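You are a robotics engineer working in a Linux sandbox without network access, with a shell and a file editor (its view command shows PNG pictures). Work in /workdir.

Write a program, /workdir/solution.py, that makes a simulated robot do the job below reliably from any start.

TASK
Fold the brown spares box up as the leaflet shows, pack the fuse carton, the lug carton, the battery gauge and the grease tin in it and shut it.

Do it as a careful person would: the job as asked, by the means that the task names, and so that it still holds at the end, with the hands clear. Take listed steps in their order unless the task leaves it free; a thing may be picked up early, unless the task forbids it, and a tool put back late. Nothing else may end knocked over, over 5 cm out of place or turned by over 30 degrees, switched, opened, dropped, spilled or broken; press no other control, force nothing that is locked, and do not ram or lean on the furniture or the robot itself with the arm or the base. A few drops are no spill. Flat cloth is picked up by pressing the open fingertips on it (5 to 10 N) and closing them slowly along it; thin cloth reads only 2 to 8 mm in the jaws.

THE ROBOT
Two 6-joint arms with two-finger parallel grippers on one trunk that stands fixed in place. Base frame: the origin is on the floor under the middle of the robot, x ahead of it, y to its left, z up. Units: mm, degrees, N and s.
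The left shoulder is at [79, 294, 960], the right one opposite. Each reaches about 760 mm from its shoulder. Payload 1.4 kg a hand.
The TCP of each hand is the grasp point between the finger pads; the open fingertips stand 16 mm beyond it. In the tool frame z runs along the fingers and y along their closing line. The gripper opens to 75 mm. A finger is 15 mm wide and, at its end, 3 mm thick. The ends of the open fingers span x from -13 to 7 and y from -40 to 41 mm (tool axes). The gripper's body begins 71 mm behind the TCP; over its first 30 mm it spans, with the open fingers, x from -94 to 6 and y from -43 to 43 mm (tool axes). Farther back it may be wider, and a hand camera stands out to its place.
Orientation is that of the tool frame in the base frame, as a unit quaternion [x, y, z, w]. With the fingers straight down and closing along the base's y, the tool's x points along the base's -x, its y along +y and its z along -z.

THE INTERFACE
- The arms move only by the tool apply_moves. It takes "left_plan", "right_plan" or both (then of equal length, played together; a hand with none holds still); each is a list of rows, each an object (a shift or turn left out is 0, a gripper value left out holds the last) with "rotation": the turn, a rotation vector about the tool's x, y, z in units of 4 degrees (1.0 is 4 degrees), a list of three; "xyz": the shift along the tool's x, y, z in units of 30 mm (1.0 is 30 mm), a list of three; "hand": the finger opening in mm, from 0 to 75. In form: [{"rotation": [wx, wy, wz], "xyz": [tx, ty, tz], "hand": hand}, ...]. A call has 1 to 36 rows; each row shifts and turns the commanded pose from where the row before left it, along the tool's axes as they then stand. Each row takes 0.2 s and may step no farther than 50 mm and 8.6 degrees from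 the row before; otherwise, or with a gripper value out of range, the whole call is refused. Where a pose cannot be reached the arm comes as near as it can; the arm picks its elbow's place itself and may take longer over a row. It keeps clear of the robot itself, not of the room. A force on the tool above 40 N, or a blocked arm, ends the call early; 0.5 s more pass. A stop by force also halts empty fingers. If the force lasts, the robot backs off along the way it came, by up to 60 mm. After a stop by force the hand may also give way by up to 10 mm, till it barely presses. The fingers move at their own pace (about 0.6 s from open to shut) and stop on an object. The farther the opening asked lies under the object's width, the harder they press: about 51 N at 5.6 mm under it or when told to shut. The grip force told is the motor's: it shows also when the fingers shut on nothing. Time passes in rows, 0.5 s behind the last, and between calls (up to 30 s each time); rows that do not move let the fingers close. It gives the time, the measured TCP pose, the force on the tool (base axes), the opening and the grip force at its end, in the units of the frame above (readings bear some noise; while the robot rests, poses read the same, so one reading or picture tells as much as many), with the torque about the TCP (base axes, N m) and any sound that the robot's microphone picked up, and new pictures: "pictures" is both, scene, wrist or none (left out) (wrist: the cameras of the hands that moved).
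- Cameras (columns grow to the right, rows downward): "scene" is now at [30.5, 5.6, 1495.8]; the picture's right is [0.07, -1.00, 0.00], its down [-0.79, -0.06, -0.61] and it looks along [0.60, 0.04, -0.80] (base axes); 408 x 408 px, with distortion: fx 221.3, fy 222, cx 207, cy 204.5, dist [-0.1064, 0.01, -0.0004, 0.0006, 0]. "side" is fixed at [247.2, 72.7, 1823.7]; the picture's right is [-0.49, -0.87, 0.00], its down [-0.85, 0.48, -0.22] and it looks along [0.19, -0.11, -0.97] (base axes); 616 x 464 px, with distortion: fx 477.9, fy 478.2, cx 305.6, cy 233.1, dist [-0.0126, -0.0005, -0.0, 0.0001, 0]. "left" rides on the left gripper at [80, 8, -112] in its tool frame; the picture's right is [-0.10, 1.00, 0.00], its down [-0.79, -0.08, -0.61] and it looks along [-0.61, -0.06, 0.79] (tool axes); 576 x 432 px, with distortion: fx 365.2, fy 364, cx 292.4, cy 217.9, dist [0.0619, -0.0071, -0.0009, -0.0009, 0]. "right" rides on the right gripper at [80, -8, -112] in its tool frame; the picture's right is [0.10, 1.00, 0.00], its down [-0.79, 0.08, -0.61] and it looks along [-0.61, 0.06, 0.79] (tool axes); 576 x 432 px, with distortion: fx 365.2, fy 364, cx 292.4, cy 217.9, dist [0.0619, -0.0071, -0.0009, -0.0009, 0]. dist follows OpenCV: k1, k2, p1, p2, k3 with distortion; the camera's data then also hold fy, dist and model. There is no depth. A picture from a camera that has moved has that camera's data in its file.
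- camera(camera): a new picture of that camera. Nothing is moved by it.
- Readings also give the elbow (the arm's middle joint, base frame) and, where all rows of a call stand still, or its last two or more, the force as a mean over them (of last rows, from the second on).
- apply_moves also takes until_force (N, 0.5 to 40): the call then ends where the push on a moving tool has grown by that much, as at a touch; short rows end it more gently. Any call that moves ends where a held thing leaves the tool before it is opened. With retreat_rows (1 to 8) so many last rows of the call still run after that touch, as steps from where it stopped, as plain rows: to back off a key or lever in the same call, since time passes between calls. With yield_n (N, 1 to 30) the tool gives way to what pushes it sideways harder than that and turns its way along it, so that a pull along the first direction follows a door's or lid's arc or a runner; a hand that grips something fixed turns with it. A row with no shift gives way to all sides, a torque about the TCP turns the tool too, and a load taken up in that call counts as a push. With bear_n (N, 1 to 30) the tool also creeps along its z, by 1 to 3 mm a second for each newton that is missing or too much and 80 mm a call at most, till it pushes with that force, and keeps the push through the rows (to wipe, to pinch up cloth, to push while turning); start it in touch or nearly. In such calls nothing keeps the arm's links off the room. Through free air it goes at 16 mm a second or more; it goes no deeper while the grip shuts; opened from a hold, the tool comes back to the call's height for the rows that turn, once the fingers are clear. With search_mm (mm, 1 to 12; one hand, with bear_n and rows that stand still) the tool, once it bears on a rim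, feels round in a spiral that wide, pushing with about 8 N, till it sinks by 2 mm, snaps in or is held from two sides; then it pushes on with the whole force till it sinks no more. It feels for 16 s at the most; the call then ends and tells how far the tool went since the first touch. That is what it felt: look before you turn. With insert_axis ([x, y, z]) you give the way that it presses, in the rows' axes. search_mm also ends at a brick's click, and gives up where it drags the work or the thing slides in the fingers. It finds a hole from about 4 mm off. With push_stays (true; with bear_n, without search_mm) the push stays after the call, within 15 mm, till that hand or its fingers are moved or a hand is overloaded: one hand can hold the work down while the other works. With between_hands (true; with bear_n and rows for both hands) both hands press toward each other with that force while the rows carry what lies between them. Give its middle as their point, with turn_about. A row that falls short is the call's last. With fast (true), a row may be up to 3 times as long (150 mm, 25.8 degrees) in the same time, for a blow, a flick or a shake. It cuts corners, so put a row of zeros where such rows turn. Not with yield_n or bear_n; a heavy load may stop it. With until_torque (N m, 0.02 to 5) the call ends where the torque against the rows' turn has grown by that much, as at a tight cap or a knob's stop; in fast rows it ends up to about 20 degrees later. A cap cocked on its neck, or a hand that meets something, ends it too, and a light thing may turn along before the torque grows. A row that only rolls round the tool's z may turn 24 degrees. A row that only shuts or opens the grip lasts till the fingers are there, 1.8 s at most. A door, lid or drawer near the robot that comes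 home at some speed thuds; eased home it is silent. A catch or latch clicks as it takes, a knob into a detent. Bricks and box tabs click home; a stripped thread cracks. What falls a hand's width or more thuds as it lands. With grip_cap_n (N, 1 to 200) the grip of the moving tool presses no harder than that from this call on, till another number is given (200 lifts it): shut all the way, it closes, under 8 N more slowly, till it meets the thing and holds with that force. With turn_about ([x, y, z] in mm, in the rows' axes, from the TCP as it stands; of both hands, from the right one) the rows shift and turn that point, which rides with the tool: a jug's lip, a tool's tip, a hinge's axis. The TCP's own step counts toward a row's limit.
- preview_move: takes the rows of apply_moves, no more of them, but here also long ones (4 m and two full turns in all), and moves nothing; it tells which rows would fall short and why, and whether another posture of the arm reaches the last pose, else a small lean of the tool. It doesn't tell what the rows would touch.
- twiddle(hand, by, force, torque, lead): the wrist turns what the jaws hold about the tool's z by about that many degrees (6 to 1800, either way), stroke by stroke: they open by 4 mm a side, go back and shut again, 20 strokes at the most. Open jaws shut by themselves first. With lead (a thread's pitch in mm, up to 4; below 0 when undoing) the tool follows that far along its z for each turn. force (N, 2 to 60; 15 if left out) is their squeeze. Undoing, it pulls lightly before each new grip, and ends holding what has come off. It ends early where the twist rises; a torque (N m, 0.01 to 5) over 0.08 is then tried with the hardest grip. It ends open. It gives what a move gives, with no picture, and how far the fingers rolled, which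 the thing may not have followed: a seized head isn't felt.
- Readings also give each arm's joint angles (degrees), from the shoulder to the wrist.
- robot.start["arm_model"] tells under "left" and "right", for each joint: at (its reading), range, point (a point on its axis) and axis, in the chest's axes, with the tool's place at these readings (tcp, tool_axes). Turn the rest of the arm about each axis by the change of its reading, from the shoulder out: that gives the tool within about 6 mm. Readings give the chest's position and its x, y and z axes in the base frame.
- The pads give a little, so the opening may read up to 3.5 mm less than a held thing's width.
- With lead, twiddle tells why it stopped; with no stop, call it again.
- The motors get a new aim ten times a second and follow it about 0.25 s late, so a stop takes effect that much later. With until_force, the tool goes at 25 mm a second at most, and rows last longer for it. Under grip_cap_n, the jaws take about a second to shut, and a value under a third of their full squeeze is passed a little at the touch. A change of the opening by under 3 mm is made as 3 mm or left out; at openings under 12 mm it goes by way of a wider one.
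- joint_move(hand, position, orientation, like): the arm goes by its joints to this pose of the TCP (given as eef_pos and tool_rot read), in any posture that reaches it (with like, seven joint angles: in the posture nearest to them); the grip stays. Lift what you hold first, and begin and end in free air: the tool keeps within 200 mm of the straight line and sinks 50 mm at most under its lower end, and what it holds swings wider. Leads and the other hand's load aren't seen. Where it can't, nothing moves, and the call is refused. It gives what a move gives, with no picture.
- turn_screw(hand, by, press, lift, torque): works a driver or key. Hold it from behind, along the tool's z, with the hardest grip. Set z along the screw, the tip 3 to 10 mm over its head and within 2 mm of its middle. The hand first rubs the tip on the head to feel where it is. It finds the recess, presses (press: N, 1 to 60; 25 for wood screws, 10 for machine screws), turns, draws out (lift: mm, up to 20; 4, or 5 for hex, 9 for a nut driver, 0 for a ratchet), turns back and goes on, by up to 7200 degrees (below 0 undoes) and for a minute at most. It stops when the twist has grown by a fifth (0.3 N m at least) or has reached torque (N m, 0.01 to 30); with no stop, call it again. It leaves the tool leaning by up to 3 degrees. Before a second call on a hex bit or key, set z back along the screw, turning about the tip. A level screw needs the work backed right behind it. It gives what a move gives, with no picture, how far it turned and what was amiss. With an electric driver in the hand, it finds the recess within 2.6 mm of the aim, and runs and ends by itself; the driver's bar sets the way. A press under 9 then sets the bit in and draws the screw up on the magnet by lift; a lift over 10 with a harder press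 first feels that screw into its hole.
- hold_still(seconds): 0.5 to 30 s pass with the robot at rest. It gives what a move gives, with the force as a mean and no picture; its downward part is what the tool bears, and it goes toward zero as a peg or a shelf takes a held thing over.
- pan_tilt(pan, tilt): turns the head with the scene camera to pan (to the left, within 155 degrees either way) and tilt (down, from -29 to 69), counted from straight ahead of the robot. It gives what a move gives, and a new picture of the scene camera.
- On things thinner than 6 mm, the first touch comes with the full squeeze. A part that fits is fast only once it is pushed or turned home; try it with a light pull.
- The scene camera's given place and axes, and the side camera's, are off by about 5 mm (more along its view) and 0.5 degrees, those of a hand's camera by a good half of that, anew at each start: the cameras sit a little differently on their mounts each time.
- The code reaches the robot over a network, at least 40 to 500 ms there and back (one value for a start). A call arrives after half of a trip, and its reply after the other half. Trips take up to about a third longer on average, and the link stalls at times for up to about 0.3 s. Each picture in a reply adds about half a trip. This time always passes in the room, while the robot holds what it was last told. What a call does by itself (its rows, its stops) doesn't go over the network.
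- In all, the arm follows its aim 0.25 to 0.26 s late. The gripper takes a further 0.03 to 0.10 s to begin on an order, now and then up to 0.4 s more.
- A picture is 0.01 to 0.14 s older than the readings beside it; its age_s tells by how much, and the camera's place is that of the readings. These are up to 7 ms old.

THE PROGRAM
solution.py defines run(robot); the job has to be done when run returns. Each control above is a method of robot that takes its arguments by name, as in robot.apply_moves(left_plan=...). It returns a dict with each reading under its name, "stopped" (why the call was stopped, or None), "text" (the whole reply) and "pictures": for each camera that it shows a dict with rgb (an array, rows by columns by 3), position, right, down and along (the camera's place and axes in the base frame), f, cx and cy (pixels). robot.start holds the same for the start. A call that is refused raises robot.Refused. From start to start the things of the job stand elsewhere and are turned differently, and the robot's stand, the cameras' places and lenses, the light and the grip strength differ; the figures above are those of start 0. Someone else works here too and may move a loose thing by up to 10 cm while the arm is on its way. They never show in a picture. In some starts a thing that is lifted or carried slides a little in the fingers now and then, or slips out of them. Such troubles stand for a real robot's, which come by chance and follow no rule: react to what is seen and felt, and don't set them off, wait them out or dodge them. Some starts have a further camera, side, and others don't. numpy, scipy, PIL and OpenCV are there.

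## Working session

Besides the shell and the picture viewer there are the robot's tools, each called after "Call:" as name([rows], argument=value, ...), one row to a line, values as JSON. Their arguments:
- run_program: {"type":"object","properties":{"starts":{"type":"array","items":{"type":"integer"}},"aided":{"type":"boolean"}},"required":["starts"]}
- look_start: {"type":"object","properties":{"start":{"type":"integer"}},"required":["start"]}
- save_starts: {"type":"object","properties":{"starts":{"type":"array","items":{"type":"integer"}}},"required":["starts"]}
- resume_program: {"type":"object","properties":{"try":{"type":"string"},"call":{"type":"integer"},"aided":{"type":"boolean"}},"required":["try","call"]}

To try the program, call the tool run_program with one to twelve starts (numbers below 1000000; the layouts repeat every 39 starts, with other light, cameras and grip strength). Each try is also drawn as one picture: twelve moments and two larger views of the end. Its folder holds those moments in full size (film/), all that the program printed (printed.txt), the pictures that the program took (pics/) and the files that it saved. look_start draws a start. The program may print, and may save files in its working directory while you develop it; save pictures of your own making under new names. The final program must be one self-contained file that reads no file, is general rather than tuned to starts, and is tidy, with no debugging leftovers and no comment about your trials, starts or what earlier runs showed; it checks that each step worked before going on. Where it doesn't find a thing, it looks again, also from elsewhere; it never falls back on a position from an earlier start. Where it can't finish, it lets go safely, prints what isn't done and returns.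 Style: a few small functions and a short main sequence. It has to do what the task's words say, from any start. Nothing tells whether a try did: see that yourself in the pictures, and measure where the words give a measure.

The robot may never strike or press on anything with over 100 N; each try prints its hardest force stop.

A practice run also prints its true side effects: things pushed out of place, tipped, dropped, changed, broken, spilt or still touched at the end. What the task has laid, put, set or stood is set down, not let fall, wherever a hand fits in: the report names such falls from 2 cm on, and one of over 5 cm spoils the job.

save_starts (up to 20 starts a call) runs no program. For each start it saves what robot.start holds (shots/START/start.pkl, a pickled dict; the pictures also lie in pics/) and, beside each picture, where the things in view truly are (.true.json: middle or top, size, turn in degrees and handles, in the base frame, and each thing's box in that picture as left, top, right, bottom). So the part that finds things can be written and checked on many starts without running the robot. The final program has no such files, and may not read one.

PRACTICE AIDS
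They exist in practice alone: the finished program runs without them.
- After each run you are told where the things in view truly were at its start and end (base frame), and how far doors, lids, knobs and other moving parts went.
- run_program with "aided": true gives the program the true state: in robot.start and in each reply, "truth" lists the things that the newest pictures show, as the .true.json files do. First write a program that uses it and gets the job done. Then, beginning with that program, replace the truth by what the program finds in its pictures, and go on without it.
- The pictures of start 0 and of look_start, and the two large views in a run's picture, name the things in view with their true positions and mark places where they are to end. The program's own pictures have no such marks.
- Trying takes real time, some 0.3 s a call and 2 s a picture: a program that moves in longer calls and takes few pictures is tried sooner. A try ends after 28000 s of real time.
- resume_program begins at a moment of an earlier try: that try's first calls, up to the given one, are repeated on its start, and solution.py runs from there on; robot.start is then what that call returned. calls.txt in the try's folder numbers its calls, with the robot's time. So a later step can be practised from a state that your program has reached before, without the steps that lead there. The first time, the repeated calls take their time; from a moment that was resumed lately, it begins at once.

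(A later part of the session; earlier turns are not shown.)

```bash
cd /workdir; cat dev/common.py; cat dev/t13.py; cat dev/build.py
```

```text
import pickle,os,time
np.set_printoptions(suppress=True,linewidth=200,precision=1)
SHORT={'inner wall':'iw','wall top':'wt','front wall':'fw','right front ear':'rfe','left front ear':'lfe','right back ear':'rbe','left back ear':'lbe','right side':'rs','left side':'ls','back wall':'bw','lid':'lid','lid flap':'flap','right lid wing':'rw','left lid wing':'lw'}
KEY={'iw':'inner','wt':'top','fw':'front','rfe':('front ear',1),'lfe':('front ear',-1),'rbe':('back ear',1),'lbe':('back ear',-1),'rs':('side',1),'ls':('side',-1),'bw':'back','lid':'lid','flap':'flap','rw':('wing',1),'lw':('wing',-1)}
def things(o):
    t=o.get('truth'); t=t if isinstance(t,list) else t['things']
    return {x['name'].replace('brown spares box','').strip():x for x in t}
LAST={}
def show(robot,tag='',cam=None):
    o=robot.camera(camera=cam or ('side' if 'side' in robot.start['pictures'] or LAST.get('side') else 'scene')); T=things(o); LAST.update(T)
    print('  ##',tag,(T['']['centre'],T['']['yaw'],T['']['tilt']) if '' in T else None,' '.join(f"{v}={T[k]['now']:.0f}" for k,v in SHORT.items() if k in T and abs(T[k]['now'])>.5))
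    return true_box()
def true_box():
    T=LAST; return Box(*T['']['centre'][:2],T['']['yaw'],{KEY[v]:T[k]['now'] for k,v in SHORT.items() if k in T})
def extra(o,n=150):
    return ' | '.join(l for l in o['text'].split('\n') if not l.startswith(('time','left_','right_','chest','head','left joints','right joints','stops so far')))[:n]
def say(arm,box,tag=''):
    s=arm.pose(); print(tag,arm.side[0],'tip',(s.tip()-box.t)@box.R,'err',(s.tip()-arm.step.tip())@box.R,turn_of(s.R@arm.step.R.T)@box.R,'F',arm.force@box.R,'w %.1f/%.1f'%(arm.width,arm.told),'g',arm.reply[arm.side+'_gripper_force'],extra(arm.reply))
def setup(robot,fresh=False):
    arms=[Arm(robot,s) for s in ('left','right')]
    play({a:joint_line(a,a.step,Step(PARK[a.side],DOWN,75)) for a in arms},30)
    box=show(robot,'start'); f='/workdir/dev/cal/%s.pkl'%os.getcwd().split('start')[-1]
    if fresh or not os.path.exists(f):
        for a in arms:
            sightings,m=calibrate(a,box); E=[]
            for v,R,t,W in sightings:
                Q,p=v.modelled(); Qm,tm=v.mounted(); tip=(TIP-tm)@Qm
                E.append(np.r_[p+Q@tip-(t+R@tip),turn_of(Q@R.T)])
            print(a.side,len(sightings),'%.2f'%m,'off',a.offset,'flex',a.flex*10,'mount',a.mount,a.root-ROOTS[a.side],'droop',a.droop*10,'res',np.median(np.abs(E),0)*1.5)
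        pickle.dump([(a.offset,a.flex,a.mount,a.droop,a.root) for a in arms],open(f,'wb'))
    for a,k in zip(arms,pickle.load(open(f,'rb'))): a.offset,a.flex,a.mount,a.droop,a.root=k; a.step=a.pose()
    return arms,box
class Counted:
    def __init__(s,r): s.r=r; s.n=0; s.bad=0; s.start=r.start; s.Refused=r.Refused
    def __getattr__(s,k):
        f=getattr(s.r,k)
        def g(**kw):
            s.n+=1; o=f(**kw)
            if o.get('stopped') or (k!='preview_move' and 'out of reach' in o.get('text','')) or 'leant' in o.get('text',''): print('   !!',s.n,o.get('stopped'),extra(o,200)); s.bad=getattr(s,'bad',0)+1; assert s.bad<3
            return o
        return g
def save(name,arms,**more):
    r=arms[0].robot; d=[{k:v for k,v in a.__dict__.items() if k not in('robot','reply')} for a in arms]
    d=[{k:((v.p,v.R,v.opening,v.pushes) if k=='step' else v) for k,v in x.items()} for x in d]
    os.makedirs('/workdir/dev/ck',exist_ok=True); pickle.dump((d,dict(LAST),r.n,more),open('/workdir/dev/ck/%s.pkl'%name,'wb')); print('CHECKPOINT',name,os.path.basename(os.getcwd()),r.n)
def restore(robot,name):
    d,last,robot.n,more=pickle.load(open('/workdir/dev/ck/%s.pkl'%name,'rb')); LAST.update(last); LAST['side']=1; arms=[]
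    for x in d:
        a=Arm.__new__(Arm); a.__dict__.update(x); a.robot=robot; a.step=Step(*x['step']); arms.append(a)
    return arms,show(robot,'resume')
def run(robot):
    try: trial(Counted(robot))
    except Exception:
        import traceback; traceback.print_exc(file=__import__('sys').stdout)
    print('\n'*2500)
def pinch_frame(u,cam,tilt,roll):
    R=turned(tilt*cross(EZ,cam))@frame(-EZ,cam)
    R=turned(roll*cross(u,EZ))@R
    return R,int(np.sign(R[:,1]@u))
def holder(arm,points,others,opening=0):
    best=None
    for k,pt in enumerate(points):
        for az in range(0,360,30):
            for tl in (0,15,30,45):
                if tl==0 and az: continue
                z=turned(az*EZ)@vec(sind(tl),0,-cosd(tl))
                for c in range(0,360,30):
                    R=frame(z,turned(c*EZ)@EX); s=with_tip(pt,R,opening)
                    if opening and abs(R[2,1])>.05: continue
                    m=arm.margin(s)
                    if m<10: continue
                    B=arm.balls(s); hi=B[2*len(FINGER):]
                    if (hi[:,2]-hi[:,3]).min()<765 or trunk_gap(B)<30: continue
                    g=min(gap(B,o) for o in others); sc=min(g,40)+min(m,25)*.5-tl*.3-k*3
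                    if best is None or sc>best[0]: best=(sc,s,m,az,tl,c,k,g)
    print('hold',best[0],best[2:]); return best[1]

def hinge_pose(H,u,c,tilt):
    def S(roll,w,d=1.5,lift=0,fi=0,fo=0,fx=0):
        R,g=pinch_frame(u,c*cross(EZ,u),tilt,roll); s=with_tip(H-d*u+(lift+3*abs(sind(tilt)))*EZ,R,w,-g)
        s.pushes=[(s.tip(-g),-fi*EZ),(s.tip(g),-fo*EZ-fx*u)]; return s
    return S
def pick_pinch(arms,H,u,rolls,tilts=range(-30,46,5),w=50):
    def sc(a,c,t):
        S=hinge_pose(H,u,c,t); st=[S(r,w if r<50 else 3) for r in rolls]
        return min(20,*(a.margin(s) for s in st),*(trunk_gap(a.balls(s))-15 for s in st))-abs(t)*.3
    best=max((sc(a,c,t),i,c,t) for i,a in enumerate(arms) for c in (1,-1) for t in tilts)
    print('pinch',best); return arms[best[1]],best[2],best[3]
ORI=[(tl,frame(turned(az*EZ)@vec(sind(tl),0,-cosd(tl)),turned(c*EZ)@EX)) for tl in (0,15,30,45) for az in range(0,360,30 if tl else 360) for c in range(0,360,30)]
def card_balls(box,skip=()):
    out=[]
    for name,(R,t) in box.frames().items():
        if name in skip: continue
        o=PANELS[name][3]; lo,hi=o.min(0),o.max(0)
        g=np.stack(np.meshgrid(*[np.linspace(lo[k],hi[k],int((hi[k]-lo[k])/14)+2) for k in (0,1)],[HALF]),-1).reshape(-1,3)@R.T+t
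        out.append(g[g[:,2]>TABLE+8])
    g=np.vstack(out); return np.c_[g,np.full(len(g),2.)]
LEAF=np.array([(565+z*.15,y,740+z,5) for y in range(-130,240,20) for z in range(0,280,20)],float)
def room(arm,steps,obst=(),floor=-99):
    m=25
    for s in steps:
        m=min(m,arm.margin(s))
        if m<floor: return m
    for s in steps:
        B=arm.balls(s); hi=B[2*len(FINGER):]
        m=min(m,trunk_gap(B)-15,(hi[:,2]-hi[:,3]).min()-TABLE+5,gap(B,LEAF),*(gap(B,o)-k for o,k in obst if len(o)))
        if m<floor: return m
    return m
def best_ori(arm,pts,obst=(),opening=0,ori=None):
    best=(-99,None)
    for tl,R in ori or ORI:
        sc=room(arm,[with_tip(p,R,opening) for p in pts],obst,best[0]+tl*.1)-tl*.1
        if sc>best[0]: best=(sc,R)
    return best
def between(a,b,s): return Box(a.x+s*(b.x-a.x),a.y+s*(b.y-a.y),a.yaw+s*((b.yaw-a.yaw+180)%360-180),a.angles)
def hover(a,step,**k):
    a.go(*joint_line(a,a.step,step),pace=30,**k)
def park(*arms):
    for a in arms: a.grip=0
    play({a:joint_line(a,a.step,Step(PARK[a.side],DOWN,75)) for a in arms},30)
def drag(robot,arms,box,goal,edge,N=6,spots=None):
    way=[between(box,goal,s) for s in np.linspace(0,1,9)]
    spots=spots or [(x,y) for x in (-70,0,70) for y in (-160,-100,-50,0,50,100,150,200,250)]
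    def fine(a,p):
        P=np.array([b.at(*p,3) for b in way]); r=np.hypot(*(P-a.root)[:,:2].T)
        return P if P[:,0].min()>max(edge+15,260) and r.max()<560 and P[:,0].max()<520 else None
    C=[[P for P in (fine(a,p) for p in spots) if P is not None] for a in arms]
    sep,A,B=max(((min(np.linalg.norm(A[0]-B[0]),300)+.5*min((A-B)[:,1].min(),150),A,B) for A in C[0] for B in C[1]),key=lambda c:c[0])
    s1,R1=best_ori(arms[0],A[::4],[(card_balls(b),0) for b in way[::4]]); o=np.vstack([arms[0].balls(with_tip(p,R1,0)) for p in A[::4]])
    s2,R2=best_ori(arms[1],B[::4],[(o,15)]+[(card_balls(b),0) for b in way[::4]]); print('drag',sep,s1,s2,(A[0]-box.t)@box.R,(B[0]-box.t)@box.R)
    job=list(zip(arms,(A,B),(R1,R2)))
    for a,P,R in job: hover(a,with_tip(P[0]+70*EZ,R,0))
    play({a:[with_tip(P[0]+6*EZ,R,0)] for a,P,R in job},15); play({a:[with_tip(P[0],R,0),with_tip(P[0],R,0,force=-N*EZ)] for a,P,R in job},3)
    plans={a:[] for a in arms}; n=int(max(np.linalg.norm(np.diff(P,axis=0),axis=1).sum() for _,P,_ in job)/7)+2
    for s in np.linspace(0,8,n+1)[1:]:
        i=min(int(s),7)
        for a,P,R in job: plans[a]+=a.plan([with_tip(P[i]+(s-i)*(P[i+1]-P[i]),R,0,force=-N*EZ+.45*N*unit(P[i+1]-P[i]))],99)
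    send(plans)
    for a in arms: say(a,goal,'dragged')
    play({a:[with_tip(P[-1],R,0,force=-N*EZ),with_tip(P[-1]+4*EZ,R,0),with_tip(P[-1]+70*EZ,R,0)] for a,P,R in job},10); park(*arms)
    return show(robot,'dragged')
def hinge_pose(H,u,c,tilt):
    def S(roll,w,d=1.5,lift=0,fi=0,fo=0,M=0):
        R,g=pinch_frame(u,c*cross(EZ,u),tilt,roll); s=with_tip(H-d*u+(lift+3*abs(sind(tilt)))*EZ,R,w,-g)
        s.pushes=[(s.tip(-g),-(fi+M*20)*EZ),(s.tip(-g)+50*u,M*20*EZ),(s.tip(g),-fo*EZ)]; s.g=g; return s
    return S
def pick_pinch(arms,Hs,u,rolls,tilts,obst=()):
    best=(-99,)
    for a in arms:
        for k,H in enumerate(Hs):
            for c in (1,-1):
                for t in tilts:
                    S=hinge_pose(H,u,c,t); sc=room(a,[S(r,w) for r,w in rolls],obst,best[0])-abs(t)*.15-k*.5
                    if sc>best[0]: best=(sc,a,k,c,t)
    print('pinch %.1f'%best[0],best[1].side,best[2:]); return best[1:]
def truth_angle(robot,a,name):
    LAST.update(things(robot.camera(camera=a.side))); return true_box().angles[name]

def twist_pose(H,u,c,tilt,u0):
    def S(phi,w,D=0,M=0,back=0):
        R,g=pinch_frame(u,c*cross(EZ,u),tilt,phi-90); e=cosd(phi)*u+sind(phi)*EZ; P=H+(u0+back)*e; s=with_tip(P,R,w)
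        s.pushes=[(H,-(D+M*20)*EZ),(H+50*u,M*20*EZ)]; return s
    return S
def pick_twist(arms,Hs,u,phis,obst,u0):
    best=(-99,)
    for a in arms:
        for k,H in enumerate(Hs):
            for c in (1,-1):
                for t in (0,15,-15,30,-30,45,-45):
                    S=twist_pose(H,u,c,t,u0); sc=room(a,[S(p,w) for p,w in phis],obst,best[0])-abs(t)*.1-k*.5
                    if sc>best[0]: best=(sc,a,k,c,t)
    print('twist %.1f'%best[0],best[1].side,best[2:]); return best[1:]
def flat_fold(robot,arms,box,name,Hbs,U,W,K,top=155,skip=(),u0=17,stop=45):
    obst=[(card_balls(box,[name,*skip]),-8)]
    a,k,c,t=pick_pinch(arms,[box.at(*h,3) for h in Hbs],box.way(*U),((-4,65),(45,45)),(-12,0,12),obst); Hb=Hbs[k]
    mk=lambda b:hinge_pose(b.at(*Hb,3),b.way(*U),c,t); S=mk(box); hover(a,S(-3,75,d=14,lift=60))
    M=lambda phi:K*min(phi,.34*phi+12)
    for n in range(7):
        box=fit_box([HandView(a)],show(robot,'',a.side),creases=[(name,3)]); S=mk(box); u=box.way(*U); rest=box.angles[name]
        if rest>stop: break
        w0=W*cosd(rest)+9; r0=-np.degrees(np.arcsin(3/w0))+.5
        a.go(S(r0,w0,d=4,lift=30),S(r0,w0,d=4,lift=6),pace=15); a.go(S(r0,w0,d=4),S(r0,w0,d=4,fi=12,fo=4),pace=5)
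        a.grip=14; a.go(S(r0,w0-9,d=0,fi=12,fo=4),pace=3); a.wait(); log=[]
        for roll in (10,22,34,45):
            d=np.clip((box.at(*Hb)-a.pose().tip(-a.step.g))@u,-5,12)
            log.append('d%.1f w%.1f g%.0f'%(d,a.width,a.reply[a.side+'_gripper_force']))
            a.go(S(roll,a.width,d=d,fi=15,M=M(roll+8+rest)*.8),pace=6); log.append('| %d:%.0f e%.1f'%(roll,truth_angle(robot,a,name),turn_of(a.pose().R@a.step.R.T)@cross(u,EZ)))
            if a.width<20: break
        print('  ',*log,'w%.1f'%a.width)
        a.go(S(min(roll,10),a.width,d=d,fi=4),pace=12); a.grip=0; a.go(a.step.but(3*EZ,opening=min(75,w0+8),pushes=[])); a.go(S(-3,75,d=14,lift=60),pace=20)
    if not top: park(a); return show(robot,'end')
    a0=a; a,k,c,t=pick_twist(arms,[box.at(*h,1.5) for h in Hbs],box.way(*U),((80,50),(120,3),(top,3)),obst,u0); Hb=Hbs[k]
    if a is not a0: park(a0)
    mk=lambda b:twist_pose(b.at(*Hb,1.5),b.way(*U),c,t,u0); S=mk(box); hover(a,S(85,75,back=60))
    box=fit_box([HandView(a)],show(robot,'',a.side),creases=[(name,3)]); S=mk(box); u=box.way(*U)
    a.go(S(80,60,back=40),S(80,60)); a.grip=60; a.go(S(85,3,D=4),S(90,3,D=6),pace=6); a.wait()
    for phi in (120,140,top):
        a.go(S(phi,3,D=8,M=M(phi)),pace=8); print('  twist',phi,truth_angle(robot,a,name),'e%.1f'%(turn_of(a.pose().R@a.step.R.T)@cross(u,EZ)),a.width,(a.pose().tip()-a.step.tip())@box.R)
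    a.go(S(90,3,D=3),pace=12); a.grip=0; a.go(S(90,40)); a.go(S(90,40,back=70)); park(a)
    return show(robot,'end')
def plan_hold(arm,box,spots,others,skip=()):
    best=(-99,)
    for k,p in enumerate(spots):
        sc,R=best_ori(arm,[box.at(*p,3)],[(others,15),(card_balls(box,skip),-5)])
        if sc-k>best[0]: best=(sc-k,p,R)
    print('hold %.1f'%best[0],best[1],box.R.T@best[2][:,2]); return best[1:]
def hold(arm,box,p,R,N=14):
    P=box.at(*p,3); hover(arm,with_tip(P+90*EZ,R,0)); arm.go(with_tip(P+6*EZ,R,0),pace=15); arm.go(with_tip(P,R,0),with_tip(P,R,0,force=-N*EZ),pace=4)
def unhold(arm):
    arm.go(arm.step.but(pushes=[]),arm.step.but(90*EZ,pushes=[]),pace=10); park(arm)
def ear_path(box,s,f,betas,r=40,z=30):
    out=[]
    for b in betas:
        d=vec(-s*sind(b),f*cosd(b),0); n=vec(s*cosd(b),f*sind(b),0); M=.003*np.clip(b+14,0,.34*max(b,0)+14)
        out.append((box.at(*(vec(s*98,f*73.3,z)+r*d+6*n)),-box.way(*n)*M/r*1000))
    return out
# ---- planning v2
OB={'box':None,'arms':[]}
def slack_of(arm,s,obst,card=None):
    m=arm.margin(s)
    if m<0: return m-20
    B=arm.balls(s); hi=B[2*len(FINGER):]
    return min(m*2+2,trunk_gap(B)-18,(hi[:,2]-hi[:,3]).min()-TABLE+5,gap(B,LEAF)-5,*(gap(B,o)-k for o,k in obst if len(o)))
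def room(arm,steps,obst=(),floor=-99):
    m=25
    for s in steps:
        m=min(m,arm.margin(s)*2+2)
        if m<floor: return m
    for s in steps:
        m=min(m,slack_of(arm,s,obst))
        if m<floor: return m
    return m
def route(a,goal):
    other=[b for b in OB['arms'] if b is not a][0]
    obst=[(other.balls(other.step),15),(card_balls(OB['box']),5)]
    def sl(s):
        B=a.balls(s); return min(slack_of(a,s,obst),(B[:,2]-B[:,3]).min()-TABLE-20)
    need=min(12,sl(a.step)-2,sl(goal)-2); rng=np.random.default_rng(0); qa,qb=a.angles(a.step),a.angles(goal); best=(-999,None)
    for i in range(150):
        via=[Step(*chain(a.root,qa+(qb-qa)*t+rng.normal(0,1,6)*vec(8,8,8,12,12,25)*min(2,.3+i/30)+vec(0,-8,-4,10,0,0))[:2],goal.opening) for t in ([] if i==0 else [.5] if i%2 else [.25,.75])]
        P=[a.step,*via,goal]; path=[s for x,y in zip(P,P[1:]) for s in joint_line(a,x,y)]; m=99
        for s in path[::2]:
            m=min(m,sl(s))
            if m<best[0]: break
        if m>best[0]: best=(m,path)
        if m>=need: break
    if best[0]<need or i>20: print('   route',a.side,i,'%.0f need %.0f'%(best[0],need))
    return best[1]
def hover(a,step,**k):
    a.go(*route(a,step),pace=30,**k)
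def park(*arms):
    for a in arms: a.grip=0; hover(a,Step(PARK[a.side],DOWN,75)); resync(a)
< truncated lines 253-318 >
...ame=('side',s)
    def S(box,th,c,tilt,y=0,M=None):
        u=box.way(s,0); R,g=pinch_frame(u,c*cross(EZ,u),tilt,-lean); e=cosd(th)*u+sind(th)*EZ; n=sind(th)*u-cosd(th)*EZ
        ov=np.interp(th,(15,50),(0,11)); C=box.at(s*96.5,y,HALF)+HALF*n+(48*e-ov*unit(EZ+sind(lean)*u) if th<90-lean else (48-ov)*e)
        M=K*min(th,.34*th+12) if M is None else M; r=48 if th<90-lean else 48-ov
        x=with_tip(C+HALF*u+2.5*abs(sind(tilt))*EZ,R,w,g,force=-T*max(cosd(th),0)*e-M/r*1000*n); x.g=g; return x
    opts=[]
    for a in arms:
        y=30*np.sign(box.way(0,1)[1])*(1 if a.side=='left' else -1)
        for c in (1,-1):
            for t in (0,15,-15,30,-30):
                P=[S(box,th,c,t,y) for th in (0,45,90,120,top)]; P.append(P[0].but(70*EZ,pushes=[])); opts.append((room(a,P)-abs(t)*.15,a,c,t,P,y))
    best=(-99,)
    for sc,a,c,t,P,y in sorted(opts,key=lambda o:-o[0])[:4]:
        if sc<best[0]: break
        h=arms[1-arms.index(a)]; s2,p,R=plan_hold2(h,box,[(-s*30,-y),(-s*45,-y*1.5)],a,P,-15*EZ+5*box.way(s,0))
        if min(sc,s2)>best[0]: best=(min(sc,s2),sc,s2,a,h,c,t,y,p,R)
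    a,h,c,t,y,p,R=best[3:]; print('side',s,vec(*best[1:3]),a.side,c,t,p,box.R.T@R[:,2]); S0=S; S=lambda b,th,c,t,M=None:S0(b,th,c,t,y,M)
    hold(h,box,p,R,15); box=show(robot,'held'); h0=h.step; u=box.way(s,0)
    s0=S(box,0,c,t).but(pushes=[]); tip=s0.tip(S(box,0,c,t).g); hover(a,s0.but(8*u+60*EZ)); a.go(s0.but(8*u+6*EZ)); x=s0.but(8*u); a.go(x,x.but(pushes=[(tip,-3*EZ)]),pace=3)
    def go(steps,pace): both({a:steps,h:[h0.but(pushes=[(h0.tip(),-15*EZ-.5*x.pushes[0][1]*vec(1,1,0))]) for x in steps]},pace)
    go([s0.but(pushes=[(tip,-2*EZ-T*u)])],3); say(a,box,'edge')
    t0=0
    for t1,d in ((8,2),(20,2.4),(50,5),(90,8),(120,8),(top,8)):
        go([S(box,th,c,t) for th in np.linspace(t0,t1,int((t1-t0)/d)+1)[1:]],12); t0=t1; say(a,box,'th%d'%t1); show(robot)
        if (a.step.tip()-a.pose().tip())@u>22: print('SLIP'); break
    go([S(box,th,c,t,M=K*max(0,th-85)) for th in (135,120,105,90,78)],12) if t1==top else 0; a.go(a.step.but(8*u,pushes=[]),a.step.but(8*u+40*EZ,pushes=[])); park(a); unhold(h)
    return show(robot,'end')

def plan_hold2(h,box,spots,a,P,F):
    true=np.vstack([a.balls(x) for x in P]); aimed=np.vstack([a.aimed_balls(x) for x in P]); best=(-99,)
    for k,p in enumerate(spots):
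        for tl,R in ORI:
            x=with_tip(box.at(*p,3),R,0,force=F); cost=tl*.1+k*2; sc=room(h,[x,x.but(70*EZ,pushes=[])],[],best[0]+cost)
            if sc-cost>best[0]:
                B=h.balls(x); A=h.aimed_balls(x); sc=min(sc,gap(B,true)-10,gap(A,aimed)-12,gap(B,aimed)+5,box.gap(B,['base'])*2,trunk_gap(A)-10)
                if sc-cost>best[0]: best=(sc-cost,p,R)
    return best

def crease(phi,rest=0): return max(0,min(phi-rest,.34*phi+12))
def plan_two(arms,box,options,spots,F):
    """options: [(cost,params,steps)]"""
    opts=sorted(((room(a,P+[P[0].but(60*EZ,pushes=[])])-cost,i,k) for i,a in enumerate(arms) for k,(cost,_,P) in enumerate(options)),reverse=True); best=(-99,)
    for sc,i,k in opts[:6]:
        if sc<best[0]: break
        s2,p,R=plan_hold2(arms[1-i],box,spots(options[k][1]),arms[i],options[k][2],F)
        if min(sc,s2)>best[0]: best=(min(sc,s2),sc,s2,i,k,p,R)
    _,sc,s2,i,k,p,R=best; print('two',vec(sc,s2),arms[i].side,options[k][1],p,box.R.T@R[:,2]); return arms[i],arms[1-i],options[k][1],p,R
def front_lift(robot,arms,box,T=6,K=.013):
    def S(box,th,c,tilt,x,lean=9,unload=0):
        u=box.way(0,-1); R,g=pinch_frame(u,c*cross(EZ,u),tilt,-lean); r=min(th*.6,5+th*.27); psi=th+2*r
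        pt=lambda d:chain_pt(box,'inner',(x,-178+d,0),front=th,top=r,inner=r); ov=np.interp(th,(12,35),(0,12))
        C=pt(0)-ov*unit(EZ+sind(lean)*u) if psi<90-lean else pt(ov); d=C-box.at(x,-76.5,HALF); e=unit(d); n=cross(cross(u,EZ),e)
        F=K*crease(th)*1000/np.linalg.norm(d)*n-T*max(0,cosd(psi))*e
        s=with_tip(C+HALF*u+2.5*abs(sind(tilt))*EZ,R,np.interp(th,(20,70),(55,25)),g,force=F*(1-unload)); s.g=g; return s
    a,h,k,p,R=plan_two(arms,box,[(abs(t)*.15,(c,t,x),[S(box,th,c,t,x) for th in (0,30,60,88)]) for c in (1,-1) for t in (0,15,-15) for x in (-25,25)],lambda k:[(-k[2],15),(-2*k[2],15)],-15*EZ)
    hold(h,box,p,R,15); box=show(robot,'held'); u=box.way(0,-1)
    s0=S(box,0,*k,unload=1); tip=s0.tip(s0.g); hover(a,s0.but(8*u+50*EZ)); a.go(s0.but(8*u+5*EZ)); x=s0.but(8*u); a.go(x,x.but(pushes=[(tip,-3*EZ)]),pace=3)
    a.go(s0.but(pushes=[(tip,-3*EZ-T*u)]),pace=3); say(a,box,'edge'); t0=0
    for t1,d in ((4,1),(14,1.5),(35,3),(60,5),(88,5)):
        a.go(*[S(box,th,*k) for th in np.linspace(t0,t1,int((t1-t0)/d)+1)[1:]],pace=12); t0=t1; say(a,box,'th%d'%t1); show(robot)
        if (a.step.tip()-a.pose().tip())@u>20: print('SLIP'); break
    else: a.go(S(box,70,*k,unload=.5),S(box,55,*k,unload=1),S(box,45,*k,unload=1))
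    a.go(a.step.but(12*u,pushes=[]),a.step.but(12*u+50*EZ,pushes=[])); park(a); unhold(h)
    return show(robot,'end')
def roll_in(robot,arms,box,K=.013):
    A=box.angles; th0,r0=A['front'],(A['top']+A['inner'])/2
    def S(box,t,c,tilt,x):
        u=box.way(0,-1); th=np.interp(t,(-1,0,1),(th0-15,th0,89)); r=np.interp(t,(0,1,2),(r0,40,90)); lean=np.interp(t,(1,1.3,1.9),(10,10,0)); R,g=pinch_frame(u,c*cross(EZ,u),tilt,-lean)
        psi=th+2*r; C=chain_pt(box,'inner',(x,-178+13,0),front=th,top=r,inner=r); n=cosd(psi)*EZ-sind(psi)*u
        y=(C-box.at(x,-78))@-u; w=np.interp(t,(1,1.3),(60,0))+np.interp(t,(1,1.3),(0,1))*(y+np.interp(t,(1.3,1.5,2),(8,0,-8)))
        F=K*crease(r,r0)*1000/36*n*np.interp(t,(1.3,1.6),(1,0))+np.interp(t,(0,1,1.2,1.4),(0,3,3,0))*-u+np.interp(t,(1.3,1.6,2),(0,1,.6))*-11*EZ
        s=with_tip(C-HALF*u*np.interp(psi,(100,200),(-1,1))+2.5*abs(sind(tilt))*EZ,R,max(w,0),-g,force=F); s.g=g; return s
    a,h,k,p,R=plan_two(arms,box,[(abs(t)*.15,(c,t,x),[S(box,v,c,t,x) for v in (-1,0,1,1.3,1.6,2)]) for c in (1,-1) for t in (0,15,-15) for x in (-25,25)],lambda k:[(-k[2],40),(-2*k[2],40)],-15*EZ)
    hold(h,box,p,R,15); box=show(robot,'held'); hover(a,S(box,-1,*k).but(40*EZ)); a.go(S(box,-1,*k)); t0=-1
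    for t1 in (0,1,1.2,1.4,1.6,1.8,2):
        a.go(*[S(box,t,*k) for t in np.linspace(t0,t1,5)[1:]],pace=8); t0=t1; say(a,box,'t%.1f'%t1); show(robot)
    a.grip=200; a.wait(); say(a,box,'shut'); show(robot); a.grip=0; a.go(a.step.but(opening=25,pushes=[])); a.wait(); a.go(a.step.but(60*EZ)); park(a); unhold(h)
    return show(robot,'end')
# ---- context 5
def settle(a,pushes):
    """Take the measured pose as the aim and exert these pushes there."""
    s=a.pose(); s.opening=a.step.opening; s.pushes=pushes(s); a.step=s.but(pushes=a.step.pushes); return s
def pinch_up(robot,arms,box,name,Hbs,U,W,K,stop,rolls=(10,22,34,45),skip=()):
    obst=[(card_balls(box,[name,*skip]),-4)]
    a,k,c,t=pick_pinch(arms,[box.at(*h,3) for h in Hbs],box.way(*U),((-4,65),(rolls[-1],45)),(0,-12,12),obst); Hb=Hbs[k]
    mk=lambda b:hinge_pose(b.at(*Hb,3),b.way(*U),c,t); S=mk(box); hover(a,S(-3,75,d=14,lift=60))
    M=lambda phi:K
    for n in range(6):
        box=show(robot,'',a.side); S=mk(box); u=box.way(*U); rest=box.angles[name]; ax=cross(u,EZ)
        if rest>stop: break
        w0=W*cosd(rest)+9; r0=-np.degrees(np.arcsin(3/w0))
        a.go(S(r0,w0,d=4,lift=30),S(r0,w0,d=4,lift=6),pace=15); a.go(S(r0,w0,d=4),S(r0,w0,d=4,fi=8,fo=7),pace=4)
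        p=a.pose(); g=a.step.g; e=turn_of(p.R@a.step.R.T)@ax; d=(box.at(*Hb)-p.tip(-g))@u; dz=p.tip(-g)[2]-a.step.tip(-g)[2]; r0+=e
        log=['e%.1f d%.1f dz%.1f'%(e,d,dz)]
        a.go(S(r0,w0,d=d,lift=dz,fi=12,fo=4),pace=4); log.append('e%.1f'%(turn_of(a.pose().R@a.step.R.T)@ax))
        a.grip=14; a.go(S(r0,w0-9,d=d-3,lift=dz,fi=12,fo=4),pace=3); a.wait(); log.append('e%.1f'%(turn_of(a.pose().R@a.step.R.T)@ax))
        for roll in rolls:
            d=np.clip((box.at(*Hb)-a.pose().tip(-g))@u,-5,12)
            log.append('d%.1f w%.1f g%.0f'%(d,a.width,a.reply[a.side+'_gripper_force']))
            a.go(S(roll,a.width,d=d,lift=dz,fi=15,M=M(roll+8+rest)*.8),pace=6); log.append('| %d:%.0f'%(roll,truth_angle(robot,a,name)))
            if a.width<20: break
        print('  ',*log,'w%.1f'%a.width)
        a.go(S(min(roll,10),a.width,d=d,fi=4),pace=12); a.grip=0; a.go(a.step.but(3*EZ,opening=min(75,w0+8),pushes=[])); a.go(S(-3,75,d=14,lift=60),pace=20)
    park(a); return show(robot,'end')
ROLL=[(-118,4,25,0,0,0),(-97,6,25,0,1,0),(-85,25,25,0,2.5,.5),(-65,45,25,0,3,.5),(-43,62,22,20,3.2,0),(-16,76,15,40,3,0),(10,78,10,45,2.7,-.5),(27,70,10,48,1.2,-5),(34,58,8,48,0,-7.5),(34,46,5,42,0,-8),(30,35,3,35,-1,-8),(22,26,0,24,0,-4),(10,22,0,10,0,0)]
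def roll_front(robot,arms,box):
    def path(box,c,tilt,x):
        out=[]
        for y,z,lean,w,fy,fz in ROLL:
            R,g=pinch_frame(box.way(0,-1),c*box.way(1,0),tilt,-lean); out.append(with_tip(box.at(x,y-76.5,z),R,w,-g,force=box.way(0,fy,fz)))
        return out
    a,h,k,p,R=plan_two(arms,box,[(abs(t)*.15+abs(x)*.1,(c,t,x),path(box,c,t,x)[::2]) for c in (1,-1) for t in (0,15,-15) for x in (0,-25,25)],lambda k:[(x,y) for y in (45,100,160) for x in (0,50,-50)],-15*EZ)
    hold(h,box,p,R,15); box=show(robot,'held'); P=path(box,*k); hover(a,P[0].but(50*EZ)); a.go(P[0].but(5*EZ)); a.go(P[0],pace=4)
    for i,s in enumerate(P[1:]):
        a.go(s,pace=6); say(a,box,'t%d'%(i+1)); show(robot)
    a.grip=200; a.wait(); say(a,box,'shut'); show(robot); a.grip=0; a.go(a.step.but(opening=25,pushes=[])); a.wait(); a.go(a.step.but(60*EZ)); park(a); unhold(h)
    return show(robot,'end')
def roll_front(robot,arms,box):
    def S(box,c,tilt,x,y,z,lean,w,fy,fz):
        R,g=pinch_frame(box.way(0,-1),c*box.way(1,0),tilt,-lean); s=with_tip(box.at(x,y-76.5,z),R,w,-g,force=box.way(0,fy,fz)); s.g=g; return s
    a,h,k,p,R=plan_two(arms,box,[(abs(t)*.15+abs(x)*.1,(c,t,x),[S(box,c,t,x,*r) for r in ROLL[::2]]) for c in (1,-1) for t in (0,15,-15) for x in (0,-25,25)],lambda k:[(x,y) for y in (45,100,160) for x in (0,50,-50)],-15*EZ)
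    hold(h,box,p,R,15); box=show(robot,'held'); P=[S(box,*k,*r) for r in ROLL[:6]+[(8,80,10,45,2.5,0),(24,76,10,55,.5,-4)]]; hover(a,P[0].but(50*EZ)); a.go(P[0].but(5*EZ)); a.go(P[0],pace=4)
    a.go(*P[1:],pace=6); g=P[0].g
    def tip():
        t=(a.pose().tip(-g)-box.t)@box.R; return t[1]+76.5,t[2]
    for i in range(12):
        y,z=tip(); print('  inner tip %.1f %.1f w %.1f g %.0f'%(y,z,a.width,a.reply[a.side+'_gripper_force']),'F',a.force@box.R,extra(a.reply),end=''); show(robot)
        psi=np.degrees(np.arctan2(55-z,y-2))+12; F=min(16,8+2*i)
        if z<25: break
        y1,z1=2+37*cosd(psi)-2,55-37*sind(psi)
        a.go(S(box,*k,y1,z1,max(0,8-psi/4),y1+np.interp(z,(44,52),(1,12)),-1,-F*np.interp(psi,(30,70),(1,.5))),pace=5)
    a.grip=200; a.go(S(box,*k,8,20,0,8,0,-5),pace=4); a.wait(); say(a,box,'shut'); show(robot); a.grip=0; a.go(a.step.but(opening=25,pushes=[])); a.wait(); a.go(a.step.but(60*EZ)); park(a); unhold(h)
    return show(robot,'end')
def roll_front(robot,arms,box):
    def S(box,c,tilt,x,y,z,lean,w,fy,fz):
        R,g=pinch_frame(box.way(0,-1),c*box.way(1,0),tilt,-lean); s=with_tip(box.at(x,y-76.5,z),R,w,-g,force=box.way(0,fy,fz)); s.g=g; return s
    def Pr(box,c,tilt,x,F=0,z=53):
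        R=turned(tilt*box.way(0,1))@frame(-EZ,c*box.way(0,1)); return with_tip(box.at(x,-71.5+c*1,z),R,0,force=-F*EZ)
    best=(-99,)
    for a in arms:
      h=arms[1-arms.index(a)]
      for c in (1,-1):
        for t in (0,15,-15,25,-25):
          for x in (-40,40):
            P=[S(box,c,t,x,*r) for r in ROLL[::2]]; sc=room(a,P,[],best[0])-abs(t)*.1
            if sc<best[0]: continue
            B,A=a.balls(P[-1]),a.aimed_balls(P[-1])
            for c2 in (1,-1):
              for t2 in (0,15,-15,25,-25):
                Q=[Pr(box,c2,t2,-np.sign(x)*70,F,z) for F,z in ((25,50),(0,53),(0,90))]
                s2=min(sc,room(h,Q,[(B,10)],best[0]),gap(h.aimed_balls(Q[0]),A)-20)-abs(t2)*.1
                if s2>best[0]: best=(s2,a,h,(c,t,x),(c2,t2,-np.sign(x)*70))
    _,a,h,k,k2=best; print(best[0],a.side,k,k2)
    P=[S(box,*k,*r) for r in ROLL[::2]]; sc,p,R=plan_hold2(h,box,[(x,y) for y in (45,100,160) for x in (0,50,-50)],a,P,-15*EZ); print(sc,p)
    hold(h,box,p,R,15); box=show(robot,'held'); P=[S(box,*k,*r) for r in ROLL[:6]+[(8,80,10,45,2.5,0),(24,76,10,55,.5,-4)]]; hover(a,P[0].but(50*EZ)); a.go(P[0].but(5*EZ)); a.go(P[0],pace=4)
    a.go(*P[1:],pace=6); g=P[0].g
    def tip():
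        t=(a.pose().tip(-g)-box.t)@box.R; return t[1]+76.5,t[2]
    for i in range(12):
        y,z=tip(); print('  inner tip %.1f %.1f w %.1f g %.0f'%(y,z,a.width,a.reply[a.side+'_gripper_force']),'F',a.force@box.R,extra(a.reply),end=''); show(robot)
        psi=np.degrees(np.arctan2(55-z,y-2))+12; F=min(16,8+3*i)
        if z<27: break
        y1,z1=2+37*cosd(psi)-2,55-37*sind(psi)
        a.go(S(box,*k,y1,z1,max(0,8-psi/4),y1+np.interp(z,(44,52),(1,12)),-1,-F*np.interp(psi,(30,70),(1,.5))),pace=5)
    a.grip=14; a.go(S(box,*k,9,16,0,9,0,-8),pace=4); a.wait(); say(a,box,'shut'); show(robot)
    h.go(h.step.but(pushes=[]),h.step.but(70*EZ,pushes=[]),pace=10); box=show(robot); hover(h,Pr(box,*k2,0,90)); h.go(Pr(box,*k2,0,59)); save('pinched',arms,k=k,k2=k2)
    for F in (5,10,15,20,25):
        h.go(Pr(box,*k2,F,52),pace=4); say(h,box,'press%d'%F); show(robot)
    h.go(Pr(box,*k2,0,52),Pr(box,*k2,0,90)); show(robot); park(h)
    a.grip=0; a.go(a.step.but(opening=25,pushes=[])); a.wait(); a.go(a.step.but(60*EZ)); park(a)
    return show(robot,'end')
def retwist(robot,arms,box,s,top,M,secs):
    name=('side',s); U=(s,0); Hbs=[(s*96.5,y) for y in (0,30,-30)]; obst=[(card_balls(box,[name,('front ear',s),('back ear',s)]),-8)]
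    a,k,c,t=pick_twist(arms,[box.at(*h,1.5) for h in Hbs],box.way(*U),((80,50),(120,3),(top,3)),obst,17); Hb=Hbs[k]
    S=twist_pose(box.at(*Hb,1.5),box.way(*U),c,t,17); hover(a,S(85,60,back=60)); u=box.way(*U)
    a.go(S(85,40,back=40),S(85,40)); a.grip=200; a.go(S(85,3,D=4),S(90,3,D=6),pace=6); a.wait()
    for phi,m in ((105,.1),(120,.15),(135,.2),(148,.3),(top,M)):
        a.go(S(phi,3,D=8,M=m),pace=8); print('  twist',phi,m,truth_angle(robot,a,name),'e%.1f'%(turn_of(a.pose().R@a.step.R.T)@cross(u,EZ)),a.width,(a.pose().tip()-a.step.tip())@box.R)
    if secs: robot.hold_still(seconds=secs); print('  held',truth_angle(robot,a,name))
    a.go(S(92,3,D=3),pace=12); a.grip=0; a.go(S(92,40)); print('  rest',truth_angle(robot,a,name)); a.go(S(90,40,back=70)); robot.hold_still(seconds=20); print('  later',truth_angle(robot,a,name)); park(a)
    return show(robot,'end')
def trial(robot):
    arms,box=restore(robot,'side2')
    box=retwist(robot,arms,box,1,150,.4,0)
    box=retwist(robot,arms,box,1,150,.4,25)
    box=retwist(robot,arms,box,-1,156,1.2,0)
import glob,sys
parts=[open(f).read().strip('\n') for f in sorted(glob.glob('/workdir/src/[a-y]_*.py'))]
parts+=[open(f).read().strip('\n') for f in (['/workdir/dev/common.py',sys.argv[1]] if len(sys.argv)>1 else ['/workdir/src/z_main.py'])]
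open('/workdir/solution.py','w').write('\n\n\n'.join(parts)+'\n')
```

```bash
cd /workdir; sed -n 250,320p dev/common.py | cut -c1-330; cat dev/u.py dev/S.py dev/p dev/mont.py; ls start0 start0/pics shots/1 shots/1/pics; cat shots/1/pics/*scene.true.json | head -c 5000
```

```text
    a.go(*route(a,step),pace=30,**k)
def park(*arms):
    for a in arms: a.grip=0; hover(a,Step(PARK[a.side],DOWN,75)); resync(a)
def resync(a):
    if abs(a.q-a.wish).max()>1.5:
        print('   resync',a.side,a.q-a.wish); a.read(a.robot.joint_move(hand=a.side,position=a.sent[0].tolist(),orientation=Rotation.from_matrix(a.sent[1]).as_quat().tolist())); print('   ->',a.q-a.wish)
_show,_restore,_setup=show,restore,setup
def show(robot,tag='',cam=None):
    OB['box']=_show(robot,tag,cam); return OB['box']
def restore(robot,name):
    arms,box=_restore(robot,name); OB['arms']=arms; return arms,box
def setup(robot):
    arms,box=_setup(robot); OB['arms']=arms; return arms,box
def bent(box,**k): return Box(box.x,box.y,box.yaw,{**box.angles,**k.pop('a',{}),**k})
def face_grip(box,name,at,zdir,c,w,back=0):
    R,t=box.frames()[name]; z=R@vec(*zdir,0); Q=frame(z,c*cross(R[:,2],z))
    return Step(R@vec(*at,HALF)+t-back*Q[:,2],Q,w)
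def hinge_of(box,name):
    R,t=box.frames()[name]; return R@PANELS[name][1]+t,R@PANELS[name][2]
def couple(at,axis,M):
    e=unit(cross(axis,vec(.3,.5,.8))); f=cross(axis,e)*M*20
    return [(at+50*e,f),(at,-f)]
def plan_hold(arm,box,spots,others,skip=()):
    best=(-99,); cb=card_balls(box,skip)
    for k,p in enumerate(spots):
        sc,R=best_ori(arm,[box.at(*p,3),box.at(*p,70)],[(others,15),(cb,0)])
        if sc-k>best[0]: best=(sc-k,p,R)
        if sc>20: break
    print('hold %.1f'%best[0],best[1],box.R.T@best[2][:,2]); return best[1:]
def hold(arm,box,p,R,N=14):
    P=box.at(*p,3); hover(arm,with_tip(P+70*EZ,R,0)); arm.go(with_tip(P+6*EZ,R,0),pace=15); arm.go(with_tip(P,R,0),with_tip(P,R,0,force=-N*EZ),pace=4); return P
def unhold(arm):
    arm.go(arm.step.but(pushes=[]),arm.step.but(70*EZ,pushes=[]),pace=10); park(arm)
def ear_twist(robot,arms,box,s,f,K=.003,top=150):
    name=('front ear' if f<0 else 'back ear',s)
    def S(box,b,lean,c,w,back=0):
        return face_grip(bent(box,a={name:b,('side',s):min(84,box.angles['side',s])}),name,(s*136,f*(73.3+36)),(-s*cosd(lean),-f*sind(lean)),c,w,back)
    b0=box.angles[name]; cb=card_balls(box,[name]); best=(-99,)
    def poses(l,c): return [S(box,b0,l,c,30,36),S(box,b0,l,c,30),S(box,45,l,c,3),S(box,100,l,c,3),S(box,top,l,c,3),S(box,85,l,c,20,36)]
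    for a in arms:
      for l in (0,15,-15,30,-30,45):
        for c in (1,-1):
            P=poses(l,c); sc=min(room(a,P,[],best[0]),min(bent(box,a={('side',s):84}).gap(a.balls(x),[name]) for x in P)*3+5)-abs(l)*.1
            if sc>best[0]: best=(sc,l,c,a)
    print(name,best[:3],best[3].side); _,l,c,a=best; h=arms[1-arms.index(a)]
    spots=[(x,y) for y in ((200,280,140) if h.side=='right' else (-160,-110)) for x in (0,60,-60)]
    P=hold(h,box,*plan_hold(h,box,spots,np.vstack([a.balls(x) for x in poses(l,c)]))); box=show(robot,'held')
    hover(a,S(box,b0,l,c,30,36)); a.go(S(box,b0,l,c,30)); a.grip=40; a.go(S(box,b0,l,c,3)); a.wait(); say(a,box,'grip')
    H,ax=hinge_of(box,name); d=(H-P)*vec(1,1,0)
    def T(b,M):
        x=S(box,b,l,c,3); x.pushes=couple(H,ax,M)+[(H,-M*ax[2]*1000*cross(EZ,d)/(d@d))]; return x
    b=b0
    for b1 in (30,70,top):
        a.go(*[T(x,.08*min(1,(x-b0)/15)) for x in np.linspace(b,b1,5)[1:]],pace=10); b=b1
    say(a,box,'tw%d'%b); show(robot)
    a.go(*[T(x,0) for x in (105,85)]); a.grip=0; a.go(S(box,85,l,c,20)); a.go(S(box,85,l,c,20,36)); park(a); unhold(h)
    return show(robot,'end')
def chain_pt(box,name,at,**ang):
    R,t=bent(box,**ang).frames()[name]; return R@vec(*at)+t
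def both(paths,pace):
    """paths: {arm:[steps]} of equal length, kept in time."""
    plans={a:[] for a in paths}
    for steps in zip(*paths.values()):
        for a,x in zip(paths,steps): plans[a]+=a.plan([x],pace)
        n=max(map(len,plans.values()))
        for r in plans.values(): r+=[dict(xyz=[0,0,0])]*(n-len(r))
    return send(plans)
def side_fold(robot,arms,box,s,T=8,K=.01,lean=9,w=45,top=150):
    name=('side',s)
    def S(box,th,c,tilt,y=0,M=None):
        u=box.way(s,0); R,g=pinch_frame(u,c*cross(EZ,u),tilt,-lean); e=cosd(th)*u+sind(th)*EZ; n=sind(th)*u-cosd(th)*EZ
import numpy as np, cv2, json, pickle
def Kd(p): return np.array([[p['f'],0,p['cx']],[0,p.get('fy',p['f']),p['cy']],[0,0,1.]]), np.array(p.get('dist',[0]*5),float)
def axes(p): return np.array([p['right'],p['down'],p['along']],float)
def rays(p,uv):
    K,d=Kd(p); n=cv2.undistortPointsIter(np.array(uv,float).reshape(-1,1,2),K,d,None,None,(3,30,1e-9)).reshape(-1,2)
    return np.c_[n,np.ones(len(n))]@axes(p)
def onz(p,uv,z):
    r=rays(p,uv); c=np.array(p['position'],float); return c+r*((z-c[2])/r[:,2])[:,None]
def proj(p,X):
    K,d=Kd(p); Y=(np.array(X,float).reshape(-1,3)-np.array(p['position']))@axes(p).T
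    return cv2.projectPoints(Y,np.zeros(3),np.zeros(3),K,d)[0].reshape(-1,2)
def tri(obs):
    A=np.zeros((3,3));b=np.zeros(3)
    for p,uv in obs:
        r=rays(p,[uv])[0]; r/=np.linalg.norm(r); M=np.eye(3)-np.outer(r,r); A+=M; b+=M@np.array(p['position'])
    return np.linalg.solve(A,b)
def load(path):
    p=json.load(open(path[:-4]+'.json')); p['rgb']=cv2.imread(path)[...,::-1].copy(); return p
def start(s): return pickle.load(open(f'/workdir/shots/{s}/start.pkl','rb'))
def truth(s):
    th={}
    for c in ['side','scene','left','right']:
        for t in json.load(open(f'/workdir/shots/{s}/pics/000_{c}.true.json'))['things']: th.setdefault(t['name'],t)
    return th
import glob as _g,sys,pickle
for _f in sorted(_g.glob('/workdir/src/[a-y]_*.py')): exec(compile(open(_f).read(),_f,'exec'))
np.set_printoptions(suppress=True,linewidth=200,precision=1)
#!/bin/bash
grep -v '^$' $(ls -d /workdir/runs/* | tail -1)/printed.txt | cut -c1-${1:-170}
import sys,glob,cv2,numpy as np,os
# mont.py run cam first last step cols [y0 y1 x0 x1] [scale]
a=sys.argv[1:]
run=sorted(glob.glob('/workdir/runs/*'))[-1] if a[0]=='-' else glob.glob(f'/workdir/runs/{a[0]}*')[0]
fs=sorted(glob.glob(f'{run}/pics/*_{a[1]}.png'))
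fs=[fs[int(i)] for i in a[2].split(',')] if ',' in a[2] else fs[slice(*[int(x) if x else None for x in a[2].split(':')])]
cols=int(a[3]); ims=[]
for f in fs:
    im=cv2.imread(f)
    if len(a)>7: im=im[int(a[4]):int(a[5]),int(a[6]):int(a[7])]
    sc=float(a[-1]) if len(a) in (5,9) else 1
    im=cv2.resize(im,None,fx=sc,fy=sc,interpolation=cv2.INTER_CUBIC if sc>1 else cv2.INTER_AREA); cv2.putText(im,os.path.basename(f)[:-4],(2,12),0,.45,(0,255,255),1); ims.append(im)
h=max(i.shape[0] for i in ims);w=max(i.shape[1] for i in ims)
ims=[cv2.copyMakeBorder(i,0,h-i.shape[0],0,w-i.shape[1],0) for i in ims]
while len(ims)%cols: ims.append(ims[0]*0)
cv2.imwrite('/tmp/m.png',np.vstack([np.hstack(ims[i:i+cols]) for i in range(0,len(ims),cols)]))
shots/1:
pics
start.pkl

shots/1/pics:
000_left.json
000_left.png
000_left.true.json
000_right.json
000_right.png
000_right.true.json
000_scene.json
000_scene.png
000_scene.true.json
000_side.json
000_side.png
000_side.true.json

start0:
pics

start0/pics:
000_left.json
000_left.png
000_right.json
000_right.png
000_scene.json
000_scene.png
000_side.json
000_side.png
{"time_s": 0.0, "things": [{"name": "brown spares box", "centre": [319.0, 90.0, 741.0], "size": [193.0, 153.0, 3.0], "yaw": 176.0, "tilt": 0, "foot_top_z": [740.0, 743.0], "box": [160, 202, 212, 258]}, {"name": "fuse carton", "centre": [310.0, 347.0, 749.0], "size": [70.0, 45.0, 18.0], "yaw": -131.0, "tilt": 0, "foot_top_z": [740.0, 758.0], "box": [108, 214, 128, 235]}, {"name": "brown spares box inside", "top": [319.0, 88.0, 743.0], "size": [166.0, 116.0], "yaw": 176.0}, {"name": "lug carton", "centre": [359.0, 444.0, 750.0], "size": [65.0, 48.0, 20.0], "yaw": -39.0, "tilt": 0, "foot_top_z": [740.0, 760.0], "box": [87, 200, 108, 221]}, {"name": "battery gauge", "centre": [385.0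, -407.0, 750.0], "size": [58.0, 42.0, 20.0], "yaw": -174.0, "tilt": 0, "foot_top_z": [740.0, 760.0], "box": [313, 213, 329, 229]}, {"name": "grease tin", "centre": [508.0, -290.0, 749.0], "size": [50.0, 50.0, 19.0], "yaw": -113.0, "tilt": 0, "foot_top_z": [740.0, 759.0], "box": [286, 184, 294, 198]}, {"name": "brown spares box lid", "centre": [305.0, -106.0, 741.0], "moves": "turns", "axis": [-1.0, 0.07, 0.0], "pivot": [310.0, -34.0, 741.0], "now": 0.0, "shut_open": [90.0, 0.0], "box": [219, 211, 262, 265]}, {"name": "brown spares box lid flap", "centre": [298.0, -196.0, 741.0], "handles": [[297.0, -209.0, 741.0]], "moves": "turns", "axis": [-1.0, 0.07, 0.0], "pivot": [299.0, -177.0, 741.0], "now": 0.0, "shut_open": [90.0, 0.0], "box": [260, 217, 272, 263]}, {"name": "brown spares box left lid wing", "centre": [414.0, -117.0, 741.0], "handles": [[427.0, -129.0, 741.0]], "moves": "turns", "axis": [-0.07, -1.0, 0.0], "pivot": [396.0, -112.0, 741.0], "now": 0.0, "shut_open": [90.0, 0.0], "box": [226, 203, 260, 216]}, {"name": "brown spares box back wall", "centre": [311.0, -10.0, 741.0], "moves": "turns", "axis": [-1.0, 0.07, 0.0], "pivot": [313.0, 14.0, 741.0], "now": -0.0, "shut_open": [90.0, 0.0], "box": [204, 209, 225, 260]}, {"name": "brown spares box right lid wing", "centre": [194.0, -101.0, 741.0], "handles": [[180.0, -111.0, 741.0]], "moves": "turns", "axis": [0.07, 1.0, 0.0], "pivot": [213.0, -99.0, 741.0], "now": 0.0, "shut_open": [90.0, 0.0], "box": [220, 258, 258, 270]}, {"name": "brown spares box front wall", "centre": [326.0, 191.0, 741.0], "moves": "turns", "axis": [1.0, -0.07, 0.0], "pivot": [324.0, 167.0, 741.0], "now": -0.0, "shut_open": [90.0, 0.0], "box": [147, 200, 173, 251]}, {"name": "brown spares box wall top", "centre": [328.0, 218.0, 741.0], "moves":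 "turns", "axis": [1.0, -0.07, 0.0], "pivot": [328.0, 214.0, 741.0], "now": -0.0, "shut_open": [90.0, 0.0], "box": [146, 201, 161, 248]}, {"name": "brown spares box right front ear", "centre": [206.0, 201.0, 741.0], "handles": [[212.0, 223.0, 741.0]], "moves": "turns", "axis": [1.0, -0.07, 0.0], "pivot": [203.0, 172.0, 741.0], "now": -0.0, "shut_open": [90.0, 0.0], "box": [142, 249, 161, 261]}, {"name": "brown spares box inner wall", "centre": [330.0, 245.0, 741.0], "handles": [[331.0, 260.0, 741.0]], "moves": "turns", "axis": [1.0, -0.07, 0.0], "pivot": [328.0, 221.0, 741.0], "now": 0.0, "shut_open": [90.0, 0.0], "box": [133, 200, 160, 248]}, {"name": "brown spares box left back ear", "centre": [432.0, -18.0, 741.0], "handles": [[421.0, -38.0, 741.0]], "moves": "turns", "axis": [-1.0, 0.07, 0.0], "pivot": [434.0, 8.0, 741.0], "now": 0.0, "shut_open": [90.0, 0.0], "box": [211, 198, 226, 210]}]}
```

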